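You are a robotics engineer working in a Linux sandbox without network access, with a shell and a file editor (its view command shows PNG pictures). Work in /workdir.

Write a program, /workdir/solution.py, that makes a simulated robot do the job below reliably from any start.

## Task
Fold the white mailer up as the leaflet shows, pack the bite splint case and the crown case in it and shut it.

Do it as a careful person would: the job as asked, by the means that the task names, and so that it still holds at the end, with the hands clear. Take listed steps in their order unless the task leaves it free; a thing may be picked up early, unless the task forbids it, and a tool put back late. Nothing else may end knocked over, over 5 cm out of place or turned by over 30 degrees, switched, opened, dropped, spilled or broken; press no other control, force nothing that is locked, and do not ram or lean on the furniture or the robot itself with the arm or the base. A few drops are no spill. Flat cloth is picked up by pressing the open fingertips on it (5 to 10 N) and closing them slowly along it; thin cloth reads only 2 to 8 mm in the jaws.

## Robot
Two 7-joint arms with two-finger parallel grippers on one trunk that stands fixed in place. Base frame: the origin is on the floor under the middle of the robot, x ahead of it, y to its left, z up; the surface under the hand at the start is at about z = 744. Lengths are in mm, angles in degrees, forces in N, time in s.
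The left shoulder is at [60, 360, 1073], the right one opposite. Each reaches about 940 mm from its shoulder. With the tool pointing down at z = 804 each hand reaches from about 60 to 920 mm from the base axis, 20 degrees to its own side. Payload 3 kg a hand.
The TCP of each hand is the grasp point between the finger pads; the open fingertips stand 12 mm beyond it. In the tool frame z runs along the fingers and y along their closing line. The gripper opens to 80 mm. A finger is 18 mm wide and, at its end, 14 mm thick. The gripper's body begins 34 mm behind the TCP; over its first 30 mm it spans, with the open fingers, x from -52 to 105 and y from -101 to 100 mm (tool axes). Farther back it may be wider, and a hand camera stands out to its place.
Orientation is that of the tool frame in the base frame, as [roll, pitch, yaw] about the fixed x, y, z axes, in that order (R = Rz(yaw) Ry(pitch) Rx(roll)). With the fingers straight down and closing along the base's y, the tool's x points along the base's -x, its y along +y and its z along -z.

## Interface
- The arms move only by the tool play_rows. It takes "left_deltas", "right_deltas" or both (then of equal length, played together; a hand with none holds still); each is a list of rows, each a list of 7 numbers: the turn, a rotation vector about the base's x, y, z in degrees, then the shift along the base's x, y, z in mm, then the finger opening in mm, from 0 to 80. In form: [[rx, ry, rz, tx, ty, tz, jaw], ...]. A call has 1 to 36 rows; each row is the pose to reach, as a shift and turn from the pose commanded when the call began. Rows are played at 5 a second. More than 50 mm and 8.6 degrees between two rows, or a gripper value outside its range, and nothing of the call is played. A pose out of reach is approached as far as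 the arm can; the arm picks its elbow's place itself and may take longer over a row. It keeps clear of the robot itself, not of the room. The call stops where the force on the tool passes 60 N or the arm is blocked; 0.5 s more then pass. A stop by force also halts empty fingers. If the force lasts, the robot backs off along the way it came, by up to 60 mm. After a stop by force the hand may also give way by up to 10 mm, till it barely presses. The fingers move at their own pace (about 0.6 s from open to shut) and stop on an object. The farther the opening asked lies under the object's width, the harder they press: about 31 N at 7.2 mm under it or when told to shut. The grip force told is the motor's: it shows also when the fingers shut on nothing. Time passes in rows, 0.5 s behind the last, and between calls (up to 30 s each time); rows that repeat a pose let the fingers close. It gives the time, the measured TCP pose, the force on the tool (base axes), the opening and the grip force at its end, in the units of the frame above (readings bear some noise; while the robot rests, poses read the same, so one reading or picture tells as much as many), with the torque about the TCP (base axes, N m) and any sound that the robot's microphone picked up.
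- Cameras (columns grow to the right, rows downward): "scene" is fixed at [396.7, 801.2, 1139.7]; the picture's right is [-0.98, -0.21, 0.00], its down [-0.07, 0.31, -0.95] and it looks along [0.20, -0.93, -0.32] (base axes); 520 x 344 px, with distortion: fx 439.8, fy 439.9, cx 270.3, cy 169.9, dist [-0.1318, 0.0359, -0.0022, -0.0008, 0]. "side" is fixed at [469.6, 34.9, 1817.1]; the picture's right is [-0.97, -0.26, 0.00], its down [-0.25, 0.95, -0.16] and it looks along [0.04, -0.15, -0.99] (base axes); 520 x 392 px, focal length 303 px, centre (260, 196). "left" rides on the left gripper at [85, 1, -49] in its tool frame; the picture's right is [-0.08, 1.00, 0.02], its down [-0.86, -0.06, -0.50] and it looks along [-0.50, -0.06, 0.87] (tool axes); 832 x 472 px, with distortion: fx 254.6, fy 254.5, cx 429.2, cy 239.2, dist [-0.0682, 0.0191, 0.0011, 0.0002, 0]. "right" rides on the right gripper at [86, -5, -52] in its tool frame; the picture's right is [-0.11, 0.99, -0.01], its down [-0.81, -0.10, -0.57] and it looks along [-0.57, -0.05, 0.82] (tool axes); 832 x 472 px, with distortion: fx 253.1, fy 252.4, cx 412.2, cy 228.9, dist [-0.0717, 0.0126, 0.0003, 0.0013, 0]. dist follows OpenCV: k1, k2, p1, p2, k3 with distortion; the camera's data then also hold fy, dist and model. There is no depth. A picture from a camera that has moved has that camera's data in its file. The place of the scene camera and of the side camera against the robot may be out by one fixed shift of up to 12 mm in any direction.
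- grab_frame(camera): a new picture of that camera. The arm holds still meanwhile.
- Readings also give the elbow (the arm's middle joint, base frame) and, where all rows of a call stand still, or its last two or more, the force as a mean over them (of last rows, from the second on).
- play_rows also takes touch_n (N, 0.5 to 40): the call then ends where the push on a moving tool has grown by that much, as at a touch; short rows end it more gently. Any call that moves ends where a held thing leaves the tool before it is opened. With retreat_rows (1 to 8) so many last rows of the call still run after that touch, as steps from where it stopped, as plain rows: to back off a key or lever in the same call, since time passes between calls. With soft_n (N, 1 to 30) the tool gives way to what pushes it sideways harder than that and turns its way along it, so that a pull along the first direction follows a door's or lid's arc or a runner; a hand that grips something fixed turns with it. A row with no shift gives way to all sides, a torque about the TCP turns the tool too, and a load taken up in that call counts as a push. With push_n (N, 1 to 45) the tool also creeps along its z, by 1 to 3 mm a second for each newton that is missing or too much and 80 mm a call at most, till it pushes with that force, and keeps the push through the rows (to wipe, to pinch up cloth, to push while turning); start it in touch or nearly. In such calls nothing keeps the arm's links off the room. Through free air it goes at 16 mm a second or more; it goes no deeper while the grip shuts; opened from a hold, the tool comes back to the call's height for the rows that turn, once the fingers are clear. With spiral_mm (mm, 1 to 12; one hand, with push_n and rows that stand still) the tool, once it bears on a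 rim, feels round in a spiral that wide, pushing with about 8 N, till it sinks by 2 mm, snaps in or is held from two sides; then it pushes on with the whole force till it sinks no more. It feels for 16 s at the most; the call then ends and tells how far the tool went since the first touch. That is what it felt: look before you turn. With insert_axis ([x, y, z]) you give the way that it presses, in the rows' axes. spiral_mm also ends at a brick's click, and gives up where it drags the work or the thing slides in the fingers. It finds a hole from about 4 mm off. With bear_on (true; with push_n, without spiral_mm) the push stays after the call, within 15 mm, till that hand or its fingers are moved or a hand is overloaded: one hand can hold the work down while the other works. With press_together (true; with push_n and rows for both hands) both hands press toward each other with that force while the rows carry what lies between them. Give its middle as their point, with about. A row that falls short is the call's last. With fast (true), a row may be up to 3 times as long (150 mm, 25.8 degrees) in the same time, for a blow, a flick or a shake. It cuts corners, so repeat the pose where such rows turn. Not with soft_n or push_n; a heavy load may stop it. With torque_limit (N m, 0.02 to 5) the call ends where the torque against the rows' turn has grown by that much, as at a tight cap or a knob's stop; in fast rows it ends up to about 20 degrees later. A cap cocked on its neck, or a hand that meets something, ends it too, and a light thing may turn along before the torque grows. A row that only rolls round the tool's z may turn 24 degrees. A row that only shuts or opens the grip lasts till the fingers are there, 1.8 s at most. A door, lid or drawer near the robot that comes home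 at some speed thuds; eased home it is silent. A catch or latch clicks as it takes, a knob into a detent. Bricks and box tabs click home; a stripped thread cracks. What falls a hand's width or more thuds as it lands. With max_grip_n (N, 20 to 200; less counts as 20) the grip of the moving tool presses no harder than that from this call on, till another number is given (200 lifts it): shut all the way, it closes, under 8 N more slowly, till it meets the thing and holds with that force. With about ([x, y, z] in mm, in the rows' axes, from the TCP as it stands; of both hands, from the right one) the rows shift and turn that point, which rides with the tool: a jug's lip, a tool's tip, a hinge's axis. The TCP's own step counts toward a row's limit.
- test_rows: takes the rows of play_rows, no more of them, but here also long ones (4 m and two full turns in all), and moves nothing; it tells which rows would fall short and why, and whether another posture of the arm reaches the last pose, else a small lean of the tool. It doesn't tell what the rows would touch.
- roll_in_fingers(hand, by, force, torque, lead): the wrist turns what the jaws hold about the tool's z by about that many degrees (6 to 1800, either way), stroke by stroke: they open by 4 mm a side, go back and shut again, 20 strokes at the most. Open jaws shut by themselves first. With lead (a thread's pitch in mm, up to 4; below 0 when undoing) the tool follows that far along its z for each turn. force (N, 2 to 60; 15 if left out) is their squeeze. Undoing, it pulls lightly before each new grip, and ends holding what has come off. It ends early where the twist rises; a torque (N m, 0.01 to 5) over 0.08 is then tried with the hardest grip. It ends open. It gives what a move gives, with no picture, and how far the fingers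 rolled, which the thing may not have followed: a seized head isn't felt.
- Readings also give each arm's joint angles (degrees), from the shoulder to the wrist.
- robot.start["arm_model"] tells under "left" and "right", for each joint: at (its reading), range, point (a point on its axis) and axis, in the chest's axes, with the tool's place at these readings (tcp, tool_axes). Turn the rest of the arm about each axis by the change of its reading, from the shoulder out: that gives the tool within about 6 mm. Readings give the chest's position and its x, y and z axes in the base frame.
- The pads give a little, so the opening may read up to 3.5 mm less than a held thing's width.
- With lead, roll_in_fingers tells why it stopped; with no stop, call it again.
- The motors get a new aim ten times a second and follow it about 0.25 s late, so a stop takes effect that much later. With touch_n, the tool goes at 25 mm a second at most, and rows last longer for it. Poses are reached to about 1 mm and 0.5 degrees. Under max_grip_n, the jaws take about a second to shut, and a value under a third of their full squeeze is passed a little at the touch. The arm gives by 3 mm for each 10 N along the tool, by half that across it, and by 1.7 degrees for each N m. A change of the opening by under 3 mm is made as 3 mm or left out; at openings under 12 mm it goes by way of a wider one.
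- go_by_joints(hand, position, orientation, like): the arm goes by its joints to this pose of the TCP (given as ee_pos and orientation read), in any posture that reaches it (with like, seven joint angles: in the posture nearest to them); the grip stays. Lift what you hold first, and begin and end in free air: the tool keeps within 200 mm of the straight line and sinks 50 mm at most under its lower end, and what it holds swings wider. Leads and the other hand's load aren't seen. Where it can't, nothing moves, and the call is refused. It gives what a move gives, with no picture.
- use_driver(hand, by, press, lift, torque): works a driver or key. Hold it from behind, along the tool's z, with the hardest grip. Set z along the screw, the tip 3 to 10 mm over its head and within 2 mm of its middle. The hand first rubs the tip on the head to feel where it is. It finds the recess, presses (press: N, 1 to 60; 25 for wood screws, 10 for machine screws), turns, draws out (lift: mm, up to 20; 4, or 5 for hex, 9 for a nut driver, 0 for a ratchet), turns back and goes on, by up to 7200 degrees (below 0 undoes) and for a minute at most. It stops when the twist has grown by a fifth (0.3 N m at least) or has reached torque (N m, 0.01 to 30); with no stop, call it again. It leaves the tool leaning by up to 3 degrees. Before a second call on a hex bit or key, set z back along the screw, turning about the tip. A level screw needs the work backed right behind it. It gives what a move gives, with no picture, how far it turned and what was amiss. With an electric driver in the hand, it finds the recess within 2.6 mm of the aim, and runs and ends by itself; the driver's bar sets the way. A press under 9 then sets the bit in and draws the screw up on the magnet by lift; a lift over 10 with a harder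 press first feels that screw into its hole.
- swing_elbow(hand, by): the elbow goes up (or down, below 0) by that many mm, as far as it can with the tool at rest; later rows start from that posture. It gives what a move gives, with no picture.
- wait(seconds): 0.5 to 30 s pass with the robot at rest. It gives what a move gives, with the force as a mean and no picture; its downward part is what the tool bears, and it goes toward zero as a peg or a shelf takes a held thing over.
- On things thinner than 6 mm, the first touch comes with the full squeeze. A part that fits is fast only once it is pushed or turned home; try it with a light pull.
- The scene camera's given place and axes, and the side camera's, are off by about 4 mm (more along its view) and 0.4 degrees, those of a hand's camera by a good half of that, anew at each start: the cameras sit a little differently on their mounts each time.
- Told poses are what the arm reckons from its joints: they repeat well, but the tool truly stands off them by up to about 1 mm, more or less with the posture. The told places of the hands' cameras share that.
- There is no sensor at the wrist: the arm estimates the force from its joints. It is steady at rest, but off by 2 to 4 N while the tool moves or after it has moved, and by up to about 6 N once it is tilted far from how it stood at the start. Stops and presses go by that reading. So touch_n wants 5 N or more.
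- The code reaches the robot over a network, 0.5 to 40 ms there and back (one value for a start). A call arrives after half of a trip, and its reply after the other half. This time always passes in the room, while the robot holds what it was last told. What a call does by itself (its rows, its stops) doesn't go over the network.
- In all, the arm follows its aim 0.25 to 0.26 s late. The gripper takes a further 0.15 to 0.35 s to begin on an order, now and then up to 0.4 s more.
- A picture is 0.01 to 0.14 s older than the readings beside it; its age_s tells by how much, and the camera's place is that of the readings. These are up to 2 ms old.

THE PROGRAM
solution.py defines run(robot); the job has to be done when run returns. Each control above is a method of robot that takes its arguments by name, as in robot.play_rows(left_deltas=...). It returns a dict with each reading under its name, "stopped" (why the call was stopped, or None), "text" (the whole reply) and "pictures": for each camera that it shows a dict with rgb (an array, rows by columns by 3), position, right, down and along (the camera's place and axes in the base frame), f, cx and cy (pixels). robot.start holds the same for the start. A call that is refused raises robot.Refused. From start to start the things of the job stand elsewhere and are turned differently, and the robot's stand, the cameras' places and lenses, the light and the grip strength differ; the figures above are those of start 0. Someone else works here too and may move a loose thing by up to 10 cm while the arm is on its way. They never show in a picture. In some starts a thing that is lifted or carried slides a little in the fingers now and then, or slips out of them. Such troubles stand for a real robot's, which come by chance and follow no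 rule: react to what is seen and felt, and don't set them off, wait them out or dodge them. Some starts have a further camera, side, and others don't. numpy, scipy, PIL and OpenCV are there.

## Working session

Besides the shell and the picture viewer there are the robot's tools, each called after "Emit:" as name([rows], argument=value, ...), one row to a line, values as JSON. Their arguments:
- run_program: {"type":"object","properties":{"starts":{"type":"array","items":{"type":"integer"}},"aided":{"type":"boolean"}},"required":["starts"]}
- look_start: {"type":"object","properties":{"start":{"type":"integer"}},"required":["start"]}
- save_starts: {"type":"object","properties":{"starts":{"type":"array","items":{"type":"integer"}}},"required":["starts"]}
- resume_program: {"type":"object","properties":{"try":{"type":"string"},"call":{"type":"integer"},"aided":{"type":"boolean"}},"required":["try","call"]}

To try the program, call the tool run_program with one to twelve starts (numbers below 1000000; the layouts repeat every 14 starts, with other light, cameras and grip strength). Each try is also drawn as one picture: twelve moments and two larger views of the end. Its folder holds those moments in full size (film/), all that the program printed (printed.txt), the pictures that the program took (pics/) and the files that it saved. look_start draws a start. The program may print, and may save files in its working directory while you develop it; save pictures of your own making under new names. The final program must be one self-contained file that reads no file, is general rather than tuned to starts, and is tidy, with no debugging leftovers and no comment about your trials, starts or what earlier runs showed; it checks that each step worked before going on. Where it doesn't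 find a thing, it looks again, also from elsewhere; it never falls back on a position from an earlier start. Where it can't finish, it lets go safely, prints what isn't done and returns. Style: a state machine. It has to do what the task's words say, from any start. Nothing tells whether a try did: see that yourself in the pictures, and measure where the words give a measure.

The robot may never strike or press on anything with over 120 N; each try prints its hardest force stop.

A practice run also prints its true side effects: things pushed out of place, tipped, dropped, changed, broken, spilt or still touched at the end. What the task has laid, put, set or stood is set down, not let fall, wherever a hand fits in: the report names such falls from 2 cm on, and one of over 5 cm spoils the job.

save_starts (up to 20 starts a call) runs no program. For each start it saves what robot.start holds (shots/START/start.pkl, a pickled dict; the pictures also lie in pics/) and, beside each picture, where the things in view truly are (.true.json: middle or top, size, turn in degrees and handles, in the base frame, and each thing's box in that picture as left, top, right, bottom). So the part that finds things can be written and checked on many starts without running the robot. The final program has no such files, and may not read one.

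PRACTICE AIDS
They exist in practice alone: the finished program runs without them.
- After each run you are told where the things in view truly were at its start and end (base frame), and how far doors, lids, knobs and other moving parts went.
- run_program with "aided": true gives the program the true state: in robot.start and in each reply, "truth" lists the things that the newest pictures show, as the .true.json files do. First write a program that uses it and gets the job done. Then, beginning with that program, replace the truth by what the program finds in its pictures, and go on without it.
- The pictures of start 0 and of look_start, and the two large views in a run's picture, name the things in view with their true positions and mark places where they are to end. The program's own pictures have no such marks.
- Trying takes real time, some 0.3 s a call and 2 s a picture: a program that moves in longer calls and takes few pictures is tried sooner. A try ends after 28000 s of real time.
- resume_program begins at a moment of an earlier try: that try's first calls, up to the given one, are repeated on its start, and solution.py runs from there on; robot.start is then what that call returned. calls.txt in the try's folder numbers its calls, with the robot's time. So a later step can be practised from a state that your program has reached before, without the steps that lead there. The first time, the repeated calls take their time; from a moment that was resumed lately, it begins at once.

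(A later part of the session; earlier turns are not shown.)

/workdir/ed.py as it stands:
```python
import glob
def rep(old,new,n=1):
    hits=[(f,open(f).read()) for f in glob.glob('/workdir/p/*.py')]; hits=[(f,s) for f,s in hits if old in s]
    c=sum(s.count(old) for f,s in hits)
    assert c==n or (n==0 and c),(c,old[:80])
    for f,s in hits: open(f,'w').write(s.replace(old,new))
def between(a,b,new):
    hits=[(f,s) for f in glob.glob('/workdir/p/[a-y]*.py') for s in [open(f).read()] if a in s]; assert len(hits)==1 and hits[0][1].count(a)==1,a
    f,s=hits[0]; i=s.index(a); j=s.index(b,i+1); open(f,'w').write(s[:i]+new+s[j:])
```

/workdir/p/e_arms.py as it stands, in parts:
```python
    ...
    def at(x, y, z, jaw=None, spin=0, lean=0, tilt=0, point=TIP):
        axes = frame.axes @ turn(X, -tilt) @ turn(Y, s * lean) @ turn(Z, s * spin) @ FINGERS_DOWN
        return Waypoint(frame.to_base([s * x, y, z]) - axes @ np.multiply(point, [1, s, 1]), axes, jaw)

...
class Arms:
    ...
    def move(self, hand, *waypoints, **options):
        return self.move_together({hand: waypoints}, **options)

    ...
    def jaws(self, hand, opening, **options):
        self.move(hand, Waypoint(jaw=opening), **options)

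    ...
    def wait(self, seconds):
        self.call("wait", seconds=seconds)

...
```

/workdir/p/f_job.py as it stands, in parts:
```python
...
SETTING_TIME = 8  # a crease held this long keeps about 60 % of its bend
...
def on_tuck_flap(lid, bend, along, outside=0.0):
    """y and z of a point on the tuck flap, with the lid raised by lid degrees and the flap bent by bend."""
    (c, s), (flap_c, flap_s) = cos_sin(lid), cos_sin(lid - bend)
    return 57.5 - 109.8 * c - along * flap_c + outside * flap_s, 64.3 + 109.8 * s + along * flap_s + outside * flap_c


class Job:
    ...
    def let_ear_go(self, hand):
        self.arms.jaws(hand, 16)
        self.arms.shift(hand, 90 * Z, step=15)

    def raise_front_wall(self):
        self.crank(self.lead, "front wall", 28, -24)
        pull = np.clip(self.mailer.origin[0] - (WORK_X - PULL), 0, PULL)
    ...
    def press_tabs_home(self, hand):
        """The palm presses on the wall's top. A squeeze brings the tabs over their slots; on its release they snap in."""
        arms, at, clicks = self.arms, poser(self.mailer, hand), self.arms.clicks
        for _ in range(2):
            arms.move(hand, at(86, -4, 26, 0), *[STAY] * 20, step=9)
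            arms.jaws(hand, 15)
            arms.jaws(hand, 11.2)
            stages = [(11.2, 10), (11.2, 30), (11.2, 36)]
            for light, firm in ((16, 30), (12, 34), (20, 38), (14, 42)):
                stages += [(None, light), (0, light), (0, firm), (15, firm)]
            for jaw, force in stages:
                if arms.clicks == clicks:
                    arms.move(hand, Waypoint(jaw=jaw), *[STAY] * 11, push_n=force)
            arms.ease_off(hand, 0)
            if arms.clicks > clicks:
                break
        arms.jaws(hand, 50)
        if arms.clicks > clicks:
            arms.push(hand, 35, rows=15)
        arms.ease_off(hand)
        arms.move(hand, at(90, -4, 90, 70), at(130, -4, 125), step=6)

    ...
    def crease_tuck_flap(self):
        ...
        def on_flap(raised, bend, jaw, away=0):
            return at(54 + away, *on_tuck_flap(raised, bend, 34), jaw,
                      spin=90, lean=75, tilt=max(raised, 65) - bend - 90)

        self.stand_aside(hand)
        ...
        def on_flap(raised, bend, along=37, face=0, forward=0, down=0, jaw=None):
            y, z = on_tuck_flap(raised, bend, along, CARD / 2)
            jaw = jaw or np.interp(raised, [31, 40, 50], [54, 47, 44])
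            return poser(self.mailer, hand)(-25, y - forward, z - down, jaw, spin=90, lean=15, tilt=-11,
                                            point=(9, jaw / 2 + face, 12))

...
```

Emit:
resume_program(try="066_start55", call=495, aided=true)

```text
start 55: the program ran to its end; ended at 1377 s after 120 calls; force stops 0; side effects: none; picture: runs/076_start55/film.png
truly, at the start (base frame, mm): white mailer middle [667.0, -262.0, 736.0], turned 132.0 degrees; bite splint case middle [699.0, 62.0, 745.0], turned 54.0 degrees; white mailer inside top [664.0, -265.0, 738.0], turned 132.0 degrees; crown case middle [642.0, -532.0, 743.0], turned -54.0 degrees; white mailer right inner wall middle [541.0, -121.0, 736.0], turned to 0.0 degrees (shut 90.0, open 0.0); white mailer right wall top middle [563.0, -147.0, 736.0], turned to 0.0 degrees (shut 90.0, open 0.0); white mailer right front ear middle [658.0, -122.0, 736.0], turned to -0.0 degrees (shut 90.0, open 0.0); white mailer right outer wall middle [587.0, -173.0, 736.0], turned to -0.0 degrees (shut 90.0, open 0.0); white mailer tuck flap middle [476.0, -434.0, 736.0], turned to -0.0 degrees (shut 90.0, open 0.0); white mailer left lid wing middle [604.0, -453.0, 736.0], turned to 0.0 degrees (shut 90.0, open 0.0); white mailer lid middle [538.0, -379.0, 736.0], turned to -0.0 degrees (shut 90.0, open 0.0); white mailer right back ear middle [529.0, -238.0, 736.0], turned to 0.0 degrees (shut 90.0, open 0.0); white mailer front wall middle [732.0, -203.0, 736.0], turned to 0.0 degrees (shut 90.0, open 0.0); white mailer right lid wing middle [470.0, -304.0, 736.0], turned to 0.0 degrees (shut 90.0, open 0.0); white mailer back wall middle [602.0, -321.0, 736.0], turned to -0.0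 degrees (shut 90.0, open 0.0); white mailer left back ear middle [676.0, -402.0, 736.0], turned to 0.0 degrees (shut 90.0, open 0.0)
truly, at the end (base frame, mm): white mailer middle [586.0, -46.0, 736.0], turned -96.0 degrees; bite splint case middle [584.0, -12.0, 748.0], turned -6.0 degrees; white mailer inside top [590.0, -47.0, 738.0], turned -96.0 degrees; crown case middle [581.0, -72.0, 746.0], turned -7.0 degrees; white mailer right lid wing middle [576.0, -120.0, 813.0], turned to 95.9 degrees (shut 90.0, open 0.0); white mailer right wall top middle [577.0, -131.0, 799.0], turned to 93.5 degrees (shut 90.0, open 0.0); white mailer tuck flap middle [526.0, -40.0, 857.0], turned to 49.4 degrees (shut 90.0, open 0.0); white mailer lid middle [597.0, -48.0, 831.0], turned to 53.7 degrees (shut 90.0, open 0.0); white mailer right outer wall middle [577.0, -134.0, 768.0], turned to 89.6 degrees (shut 90.0, open 0.0); white mailer left lid wing middle [591.0, 28.0, 813.0], turned to 95.6 degrees (shut 90.0, open 0.0); white mailer left wall top middle [595.0, 38.0, 799.0], turned to 92.8 degrees (shut 90.0, open 0.0); white mailer left outer wall middle [595.0, 42.0, 768.0], turned to 89.6 degrees (shut 90.0, open 0.0); white mailer left inner wall middle [595.0, 35.0, 768.0], turned to 86.6 degrees (shut 90.0, open 0.0); white mailer front wall middle [530.0, -40.0, 767.0], turned to 90.5 degrees (shut 90.0, open 0.0); white mailer back wall middle [642.0, -52.0, 768.0], turned to 90.7 degrees (shut 90.0, open 0.0); steriliser box middle [806.0, 446.0, 769.0], turned -55.0 degrees
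truly, parts that move: white mailer right inner wall turns from 90 (shut) to 0 (open) degrees: 0 at the start, 0 to 88.1 on the way, 88.1 at the end; white mailer right wall top turns from 90 (shut) to 0 (open) degrees: 0 at the start, 0 to 94.7 on the way, 93.5 at the end; white mailer right front ear turns from 90 (shut) to 0 (open) degrees: -0 at the start, -0 to 89.5 on the way, 89.5 at the end; white mailer right outer wall turns from 90 (shut) to 0 (open) degrees: -0 at the start, -0 to 90.4 on the way, 89.6 at the end; white mailer tuck flap turns from 90 (shut) to 0 (open) degrees: -0 at the start, -0 to 49.4 on the way, 49.4 at the end; white mailer left lid wing turns from 90 (shut) to 0 (open) degrees: 0 at the start, 0 to 95.6 on the way, 95.6 at the end; white mailer lid turns from 90 (shut) to 0 (open) degrees: -0 at the start, -0 to 53.8 on the way, 53.7 at the end; white mailer right back ear turns from 90 (shut) to 0 (open) degrees: 0 at the start, 0 to 0 on the way, 0 at the end
```

```bash
cd /workdir && ./tq 495 560
```

```text
496 inspect:1420 |l -149.7,-49.9,189.8 F 1,-2,-0 w77.7 |r 150.5,-49.9,189.8 F -3,-1,-1 w79.9 | lid=54 tuck=49 @0.1,0.5,-0.8 
look 499 moved 0.2,-0.1 0.0 L 1175 @-0.1,0.7,-0.8 y0.4 lid=54 tuck=49
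500 inspect:1422 |l -149.5,-49.5,190.8 F 1,-1,1 w77.7 |r 149.7,-49.3,189.9 F -3,-2,-1 w79.9 | lid=54 tuck=49 @-0.1,0.7,-0.8 y0.4
shape lid open at 54 [3102, 1963, 3020, 2348, 1794, 1204, 627, 855] lid=54 tuck=49
== crease_tuck_flap call 502 t1128
look 505 moved 0.1,-0.6 0.1 L 1245 @-0.2,1.3,-0.8 y0.3 lid=54 tuck=49
506 stand_aside:1326 |l -270.4,-20.1,219.7 F 1,-1,1 w77.7 | lid=54 tuck=49 @-0.2,1.3,-0.8 y0.3
NOTE 511 crease_tuck_flap:1341 left hand out of reach, approached as far as the arm can: row 20 (row 20: joint 2, 7 at its end (1 is at the shoulder);
511 crease_tuck_flap:1341 |l -154.4,-42.3,140.4 F 3,-2,1 w61.8 | lid=54 tuck=49 @-0.2,1.3,-0
crease tuck flap: the left arm does not get there
512 withdraw:809 |l -153.4,-43.0,140.9 F 2,-2,1 w61.8 | lid=54 tuck=49 @-0.2,1.3,-0.8 y0.3
513 withdraw:811 |l -154.0,-42.8,140.5 F 2,-1,1 w73.6 | lid=54 tuck=49 @-0.2,1.3,-0.8 y0.3
514 withdraw:812 |l -153.9,-43.1,152.7 F 1,-2,1 w73.6 | lid=54 tuck=49 @-0.2,1.3,-0.8 y0.3
515 withdraw:813 |l -240.7,-65.7,152.7 F 3,-2,1 w73.6 | lid=54 tuck=49 @-0.2,1.3,-0.8 y0.3
516 withdraw:814 |l -240.7,-65.6,268.8 F 2,0,-0 w73.6 | lid=54 tuck=49 @-0.2,1.3,-0.8 y0.3
517 withdraw:809 | lid=54 tuck=49 @-0.0,0.3,-0.8 y0.3
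518 withdraw:811 | lid=54 tuck=49 @-0.0,0.3,-0.8 y0.3
519 withdraw:812 | lid=54 tuck=49 @-0.0,0.3,-0.8 y0.3
520 withdraw:813 |r 172.8,-1.1,92.1 F -6,-4,1 w79.9 | lid=54 tuck=49 @-0.0,0.3,-0.8 y0.3
521 withdraw:814 |r 172.9,-1.6,268.4 F -5,-5,1 w79.9 | lid=54 tuck=49 @-0.0,0.3,-0.8 y0.3
== crease_tuck_flap call 521 t1166
look 526 moved -0.0,-0.5 -0.1 L 1290 @-0.0,0.8,-0.8 y0.4 lid=54 tuck=49
527 stand_aside:1326 |l -270.7,-20.6,220.8 F -1,-1,2 w73.6 | lid=54 tuck=49 @-0.0,0.8,-0.8 y0.4
528 stand_aside:1327 |l -269.8,-19.5,220.0 F 3,1,1 w73.6 | lid=54 tuck=49 @-0.0,0.8,-0.8 y0.4
529 stand_aside:1327 | lid=54 tuck=49 @-0.0,0.8,-0.8 y0.4
NOTE 534 crease_tuck_flap:1341 left hand out of reach, approached as far as the arm can: row 20 (row 20: joint 2, 7 at its end (1 is at the shoulder);
534 crease_tuck_flap:1341 |l -155.3,-43.4,140.1 F 2,-1,-0 w61.8 | lid=54 tuck=49 @-0.1,1.8
crease tuck flap: the left arm does not get there
535 withdraw:809 |l -155.0,-43.3,140.3 F 2,-0,-0 w61.8 | lid=54 tuck=49 @-0.1,1.8,-0.8 y0.
536 withdraw:811 |l -155.0,-43.8,140.6 F 1,-1,-0 w73.6 | lid=54 tuck=49 @-0.1,1.8,-0.8 y0.
537 withdraw:812 |l -154.6,-43.2,152.3 F 1,-0,-0 w73.6 | lid=54 tuck=49 @-0.1,1.8,-0.8 y0
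538 withdraw:813 |l -241.2,-66.6,152.2 F 3,-0,0 w73.6 | lid=54 tuck=49 @-0.1,1.8,-0.8 y0.
539 withdraw:814 |l -241.0,-66.5,268.1 F 1,-1,2 w73.6 | lid=54 tuck=49 @-0.1,1.8,-0.8 y0.
540 withdraw:809 | lid=54 tuck=49 @-0.1,1.8,-0.8 y0.4
541 withdraw:811 | lid=54 tuck=49 @-2.1,1.6,-0.8 y0.4
542 withdraw:812 | lid=54 tuck=49 @-2.1,1.6,-0.8 y0.4
543 withdraw:813 |r 174.0,-0.4,92.2 F -6,-4,0 w79.9 | lid=54 tuck=49 @-2.1,1.6,-0.8 y0.4
544 withdraw:814 |r 173.5,-0.2,267.8 F -6,-6,0 w79.9 | lid=54 tuck=49 @-2.1,1.6,-0.8 y0.4
== crease_tuck_flap call 544 t1218
look 549 moved -1.6,0.4 0.3 L 1285 @-0.5,1.2,-0.8 y0.1 lid=54 tuck=49
550 stand_aside:1326 |l -270.5,-19.4,221.0 F 1,-1,2 w73.6 | lid=54 tuck=49 @-0.5,1.2,-0.8 y0.1
551 stand_aside:1327 |l -269.6,-20.1,219.9 F -0,-1,4 w73.6 | lid=54 tuck=49 @-0.5,1.2,-0.8 y0.1
552 stand_aside:1327 | lid=54 tuck=49 @-0.5,1.2,-0.8 y0.1
NOTE 557 crease_tuck_flap:1341 left hand out of reach, approached as far as the arm can: row 20 (row 20: joint 2, 7 at its end (1 is at the shoulder);
557 crease_tuck_flap:1341 |l -154.7,-43.1,140.2 F 3,-1,-0 w61.8 | lid=54 tuck=49 @-0.5,1.
crease tuck flap: the left arm does not get there
558 withdraw:809 |l -154.8,-43.0,140.2 F 3,-1,-0 w61.8 | lid=54 tuck=49 @-0.5,1.2,-0.8 y0
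559 withdraw:811 |l -154.2,-43.3,140.6 F 4,-1,-1 w73.6 | lid=54 tuck=49 @-0.5,1.2,-0.8 y0
560 withdraw:812 |l -154.1,-43.3,152.5 F 2,-2,2 w73.6 | lid=54 tuck=49 @-0.5,1.2,-0.8 y0
```

```bash
cd /workdir && cat > /tmp/e.py <<'E'
from ed import *
rep('''            return at(54 + away, *on_tuck_flap(raised, bend, 34), jaw, spin=90, lean=75, tilt=raised - bend - 90)
''','''            return at(54 + away, *on_tuck_flap(raised, bend, 34), jaw,
                      spin=90, lean=75, tilt=max(raised, 65) - bend - 90)
''')
rep('''            arms.jaws(hand, 8)
            arms.move(hand, *[on_flap(raised, flap, 8) for raised in np.linspace(lid, 106, 15)], swing=3)
            arms.wait(SETTING_TIME)
            arms.move(hand, on_flap(99, flap, 8), on_flap(92, flap, 8), swing=3)
''','''            arms.jaws(hand, 16)
            arms.move(hand, *[on_flap(raised, flap, 16) for raised in np.linspace(lid, 108, 15)], swing=3)
            arms.wait(SETTING_TIME)
            arms.move(hand, on_flap(100, flap, 16), on_flap(92, flap, 16), swing=3)
''')
E
python /tmp/e.py && ./mk resume=066_start55:495 state=inspect
```

```text
(no output)
```

Emit:
resume_program(try="066_start55", call=495, aided=true)

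```text
start 55: the program ran to its end; ended at 1278 s after 64 calls; force stops 0; side effects: none; picture: runs/077_start55/film.png
truly, at the start (base frame, mm): white mailer middle [667.0, -262.0, 736.0], turned 132.0 degrees; bite splint case middle [699.0, 62.0, 745.0], turned 54.0 degrees; white mailer inside top [664.0, -265.0, 738.0], turned 132.0 degrees; crown case middle [642.0, -532.0, 743.0], turned -54.0 degrees; white mailer right inner wall middle [541.0, -121.0, 736.0], turned to 0.0 degrees (shut 90.0, open 0.0); white mailer right wall top middle [563.0, -147.0, 736.0], turned to 0.0 degrees (shut 90.0, open 0.0); white mailer right front ear middle [658.0, -122.0, 736.0], turned to -0.0 degrees (shut 90.0, open 0.0); white mailer right outer wall middle [587.0, -173.0, 736.0], turned to -0.0 degrees (shut 90.0, open 0.0); white mailer tuck flap middle [476.0, -434.0, 736.0], turned to -0.0 degrees (shut 90.0, open 0.0); white mailer left lid wing middle [604.0, -453.0, 736.0], turned to 0.0 degrees (shut 90.0, open 0.0); white mailer lid middle [538.0, -379.0, 736.0], turned to -0.0 degrees (shut 90.0, open 0.0); white mailer right back ear middle [529.0, -238.0, 736.0], turned to 0.0 degrees (shut 90.0, open 0.0); white mailer front wall middle [732.0, -203.0, 736.0], turned to 0.0 degrees (shut 90.0, open 0.0); white mailer right lid wing middle [470.0, -304.0, 736.0], turned to 0.0 degrees (shut 90.0, open 0.0); white mailer back wall middle [602.0, -321.0, 736.0], turned to -0.0 degrees (shut 90.0, open 0.0); white mailer left back ear middle [676.0, -402.0, 736.0], turned to 0.0 degrees (shut 90.0, open 0.0)
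truly, at the end (base frame, mm): white mailer middle [586.0, -50.0, 736.0], turned -97.0 degrees; white mailer right wall top middle [576.0, -135.0, 799.0], turned to 93.9 degrees (shut 90.0, open 0.0); white mailer left wall top middle [596.0, 34.0, 799.0], turned to 92.8 degrees (shut 90.0, open 0.0); white mailer right outer wall middle [575.0, -138.0, 768.0], turned to 89.6 degrees (shut 90.0, open 0.0); white mailer left outer wall middle [596.0, 38.0, 768.0], turned to 89.6 degrees (shut 90.0, open 0.0); white mailer right lid wing middle [578.0, -124.0, 774.0], turned to 95.9 degrees (shut 90.0, open 0.0); white mailer left lid wing middle [596.0, 24.0, 774.0], turned to 95.5 degrees (shut 90.0, open 0.0); white mailer right inner wall middle [576.0, -131.0, 768.0], turned to 85.5 degrees (shut 90.0, open 0.0); white mailer left inner wall middle [596.0, 31.0, 768.0], turned to 86.6 degrees (shut 90.0, open 0.0); white mailer lid middle [586.0, -50.0, 797.0], turned to 91.5 degrees (shut 90.0, open 0.0); white mailer front wall middle [529.0, -43.0, 767.0], turned to 89.4 degrees (shut 90.0, open 0.0); white mailer tuck flap middle [532.0, -44.0, 767.0], turned to 88.1 degrees (shut 90.0, open 0.0); white mailer back wall middle [641.0, -57.0, 768.0], turned to 90.9 degrees (shut 90.0, open 0.0)
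truly, parts that move: white mailer right inner wall turns from 90 (shut) to 0 (open) degrees: 0 at the start, 0 to 88.1 on the way, 85.5 at the end; white mailer right wall top turns from 90 (shut) to 0 (open) degrees: 0 at the start, 0 to 94.9 on the way, 93.9 at the end; white mailer right front ear turns from 90 (shut) to 0 (open) degrees: -0 at the start, -0 to 89.5 on the way, 89.5 at the end; white mailer right outer wall turns from 90 (shut) to 0 (open) degrees: -0 at the start, -0 to 90.4 on the way, 89.6 at the end; white mailer tuck flap turns from 90 (shut) to 0 (open) degrees: -0 at the start, -0 to 107.7 on the way, 88.1 at the end; white mailer left lid wing turns from 90 (shut) to 0 (open) degrees: 0 at the start, 0 to 95.6 on the way, 95.5 at the end; white mailer lid turns from 90 (shut) to 0 (open) degrees: -0 at the start, -9.5 to 91.5 on the way, 91.5 at the end; white mailer right back ear turns from 90 (shut) to 0 (open) degrees: 0 at the start, 0 to 0 on the way, 0 at the end
```

```bash
cd /workdir && ./tq 502 570 | grep -v "withdraw\|stand_aside" | head -50
```

```text
look 505 moved 0.1,-0.6 0.0 L 1235 @-0.2,1.2,-0.8 y0.4 lid=54 tuck=49
511 crease_tuck_flap:1342 |l -153.5,-63.3,124.5 F 2,-1,0 w61.8 | lid=54 tuck=49 @-0.2,1.2,-
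512 crease_tuck_flap:1343 |l -54.0,-62.4,124.8 F 4,-1,1 w61.8 | lid=54 tuck=49 @-0.2,1.2,-0
513 crease_tuck_flap:1345 |l -53.6,-62.3,124.6 F 2,-2,-0 w17.8 | lid=52 tuck=49 @-0.2,1.2,-
514 crease_tuck_flap:1346 |l -52.8,72.3,196.7 F 2,0,-0 w15.2 | lid=-10 tuck=41 @-0.2,1.2,-0
515 crease_tuck_flap:1347 |l -52.7,72.7,196.9 F 2,0,0 w14.8 | lid=-10 tuck=41 @-0.2,1.2,-0.
516 crease_tuck_flap:1348 |l -53.5,35.7,196.3 F 2,-1,-0 w14.8 | lid=4 tuck=45 @-0.2,1.2,-0.
517 crease_tuck_flap:1350 |l -53.1,35.8,195.6 F 4,-1,2 w3.0 | tuck=48 @-0.2,1.2,0.2 y0.4
518 crease_tuck_flap:1351 |l -53.9,27.5,177.6 F 1,-2,1 w3.0 | tuck=82 @-0.3,2.2,-0.8 y0.4
519 crease_tuck_flap:1352 |l -53.9,27.4,177.5 F 1,-1,2 w3.0 | tuck=82 @-0.3,2.2,-0.8 y0.4
520 crease_tuck_flap:1355 |l -52.8,35.5,195.8 F 2,-0,1 w3.0 | tuck=48 @-0.3,2.2,0.2 y-0.6
521 crease_tuck_flap:1356 |l -53.6,36.5,196.4 F 1,0,0 w15.9 | lid=3 tuck=48 @-0.3,2.2,-0.8 
522 crease_tuck_flap:1357 |l -154.2,35.6,196.0 F 2,-1,-0 w15.9 | lid=5 tuck=47 @-0.3,2.2,-0
== shut call 528 t1199
look 531 moved -0.2,0.2 -0.2 L 1685 @0.1,0.1,-0.8 y-0.4 lid=5 tuck=47
look 537 moved 0.2,1.0 0.6 L 860 @-0.2,0.0,-0.8 y-0.0 lid=5 tuck=47
538 shut:1394 |l -150.1,-0.2,261.0 F 0,-1,2 w44.0 | lid=5 tuck=47 @-0.2,0.0,-0.8 y-0.0
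539 shut:1397 |l 33.1,59.8,260.4 F -0,-1,2 w44.0 | lid=5 tuck=47 @-0.2,0.0,-0.8 y-1.0
540 shut:1398 |l 33.7,18.1,174.4 F 1,1,3 w44.0 | lid=20 tuck=75 @-0.2,0.0,-0.8 y-1.0
541 shut:1398 |l 33.6,-14.6,139.8 F -1,-1,4 w44.0 | lid=43 tuck=83 @-0.2,0.0,-0.8 y-1
542 shut:1401 |l 33.3,-17.5,108.0 F 0,-4,6 w47.7 | lid=59 tuck=105 @-0.5,2.0,-0.8 y-1.
543 shut:1402 |l 33.7,-19.2,78.2 F -2,-3,4 w54.8 | B=88 lid=76 tuck=108 @-0.5,2.0,-0.8
544 shut:1408 |l 33.4,-32.7,67.3 F 0,0,4 w79.2 | lid=82 tuck=97 @-0.5,2.0,-0.8 y-1.0
545 shut:1410 |l 36.5,-30.7,57.7 F -4,-4,11 w78.4 | lid=92 tuck=88 @0.5,2.1,-0.8 y-1.0
546 shut:1411 |l 36.7,-30.6,57.7 F -3,-3,11 w78.4 | lid=92 tuck=88 @0.4,3.1,-0.8 y-1.0
547 shut:1412 |l 33.7,-32.2,64.2 F 1,1,1 w78.8 | lid=92 tuck=88 @0.4,3.1,-0.8 y-1.0
548 shut:1413 |l 34.2,-32.7,124.6 F 1,-1,2 w78.8 | lid=92 tuck=88 @0.4,3.1,-0.8 y-1.0
== inspect call 552 t1265
553 inspect:1421 |l -139.6,-90.2,260.7 F -0,-0,3 w78.8 |r 140.2,-91.7,253.8 F -1,-1,-1 w69.9 | lid=92 tuck=88 @-0.2,0.0,
look 556 moved -0.4,-0.4 -0.9 L 1735 @0.2,0.5,-0.8 y-0.1 lid=92 tuck=88
557 inspect:1423 |l -150.9,-50.4,190.0 F 2,-1,2 w78.8 |r 149.8,-50.1,189.8 F -2,-2,0 w69.9 | lid=92 tuck=88 @0.2,0.5,-0
shape lid shut [280, 1339, 551, 1192, 1710, 2240, 2636, 2353] lid=92 tuck=88
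Done: the mailer is folded, holds both cases and is shut.
END t1278 lid=92 tuck=88 bite  -33,-6,13 y-0 crown 26,-2,11 y-0
```

```bash
cd /workdir && cat > /tmp/e.py <<'E'
from ed import *
rep("np.linspace(lid, 108, 15)","np.linspace(lid, 114, 16)")
rep("on_flap(100, flap, 16), on_flap(92, flap, 16)","on_flap(103, flap, 16), on_flap(92, flap, 16)")
rep("((16, 30), (12, 34), (20, 38), (14, 42))","((16, 30), (12, 34), (20, 38), (14, 42), (8, 43))")
E
python /tmp/e.py && ./mk
```

```text
(no output)
```

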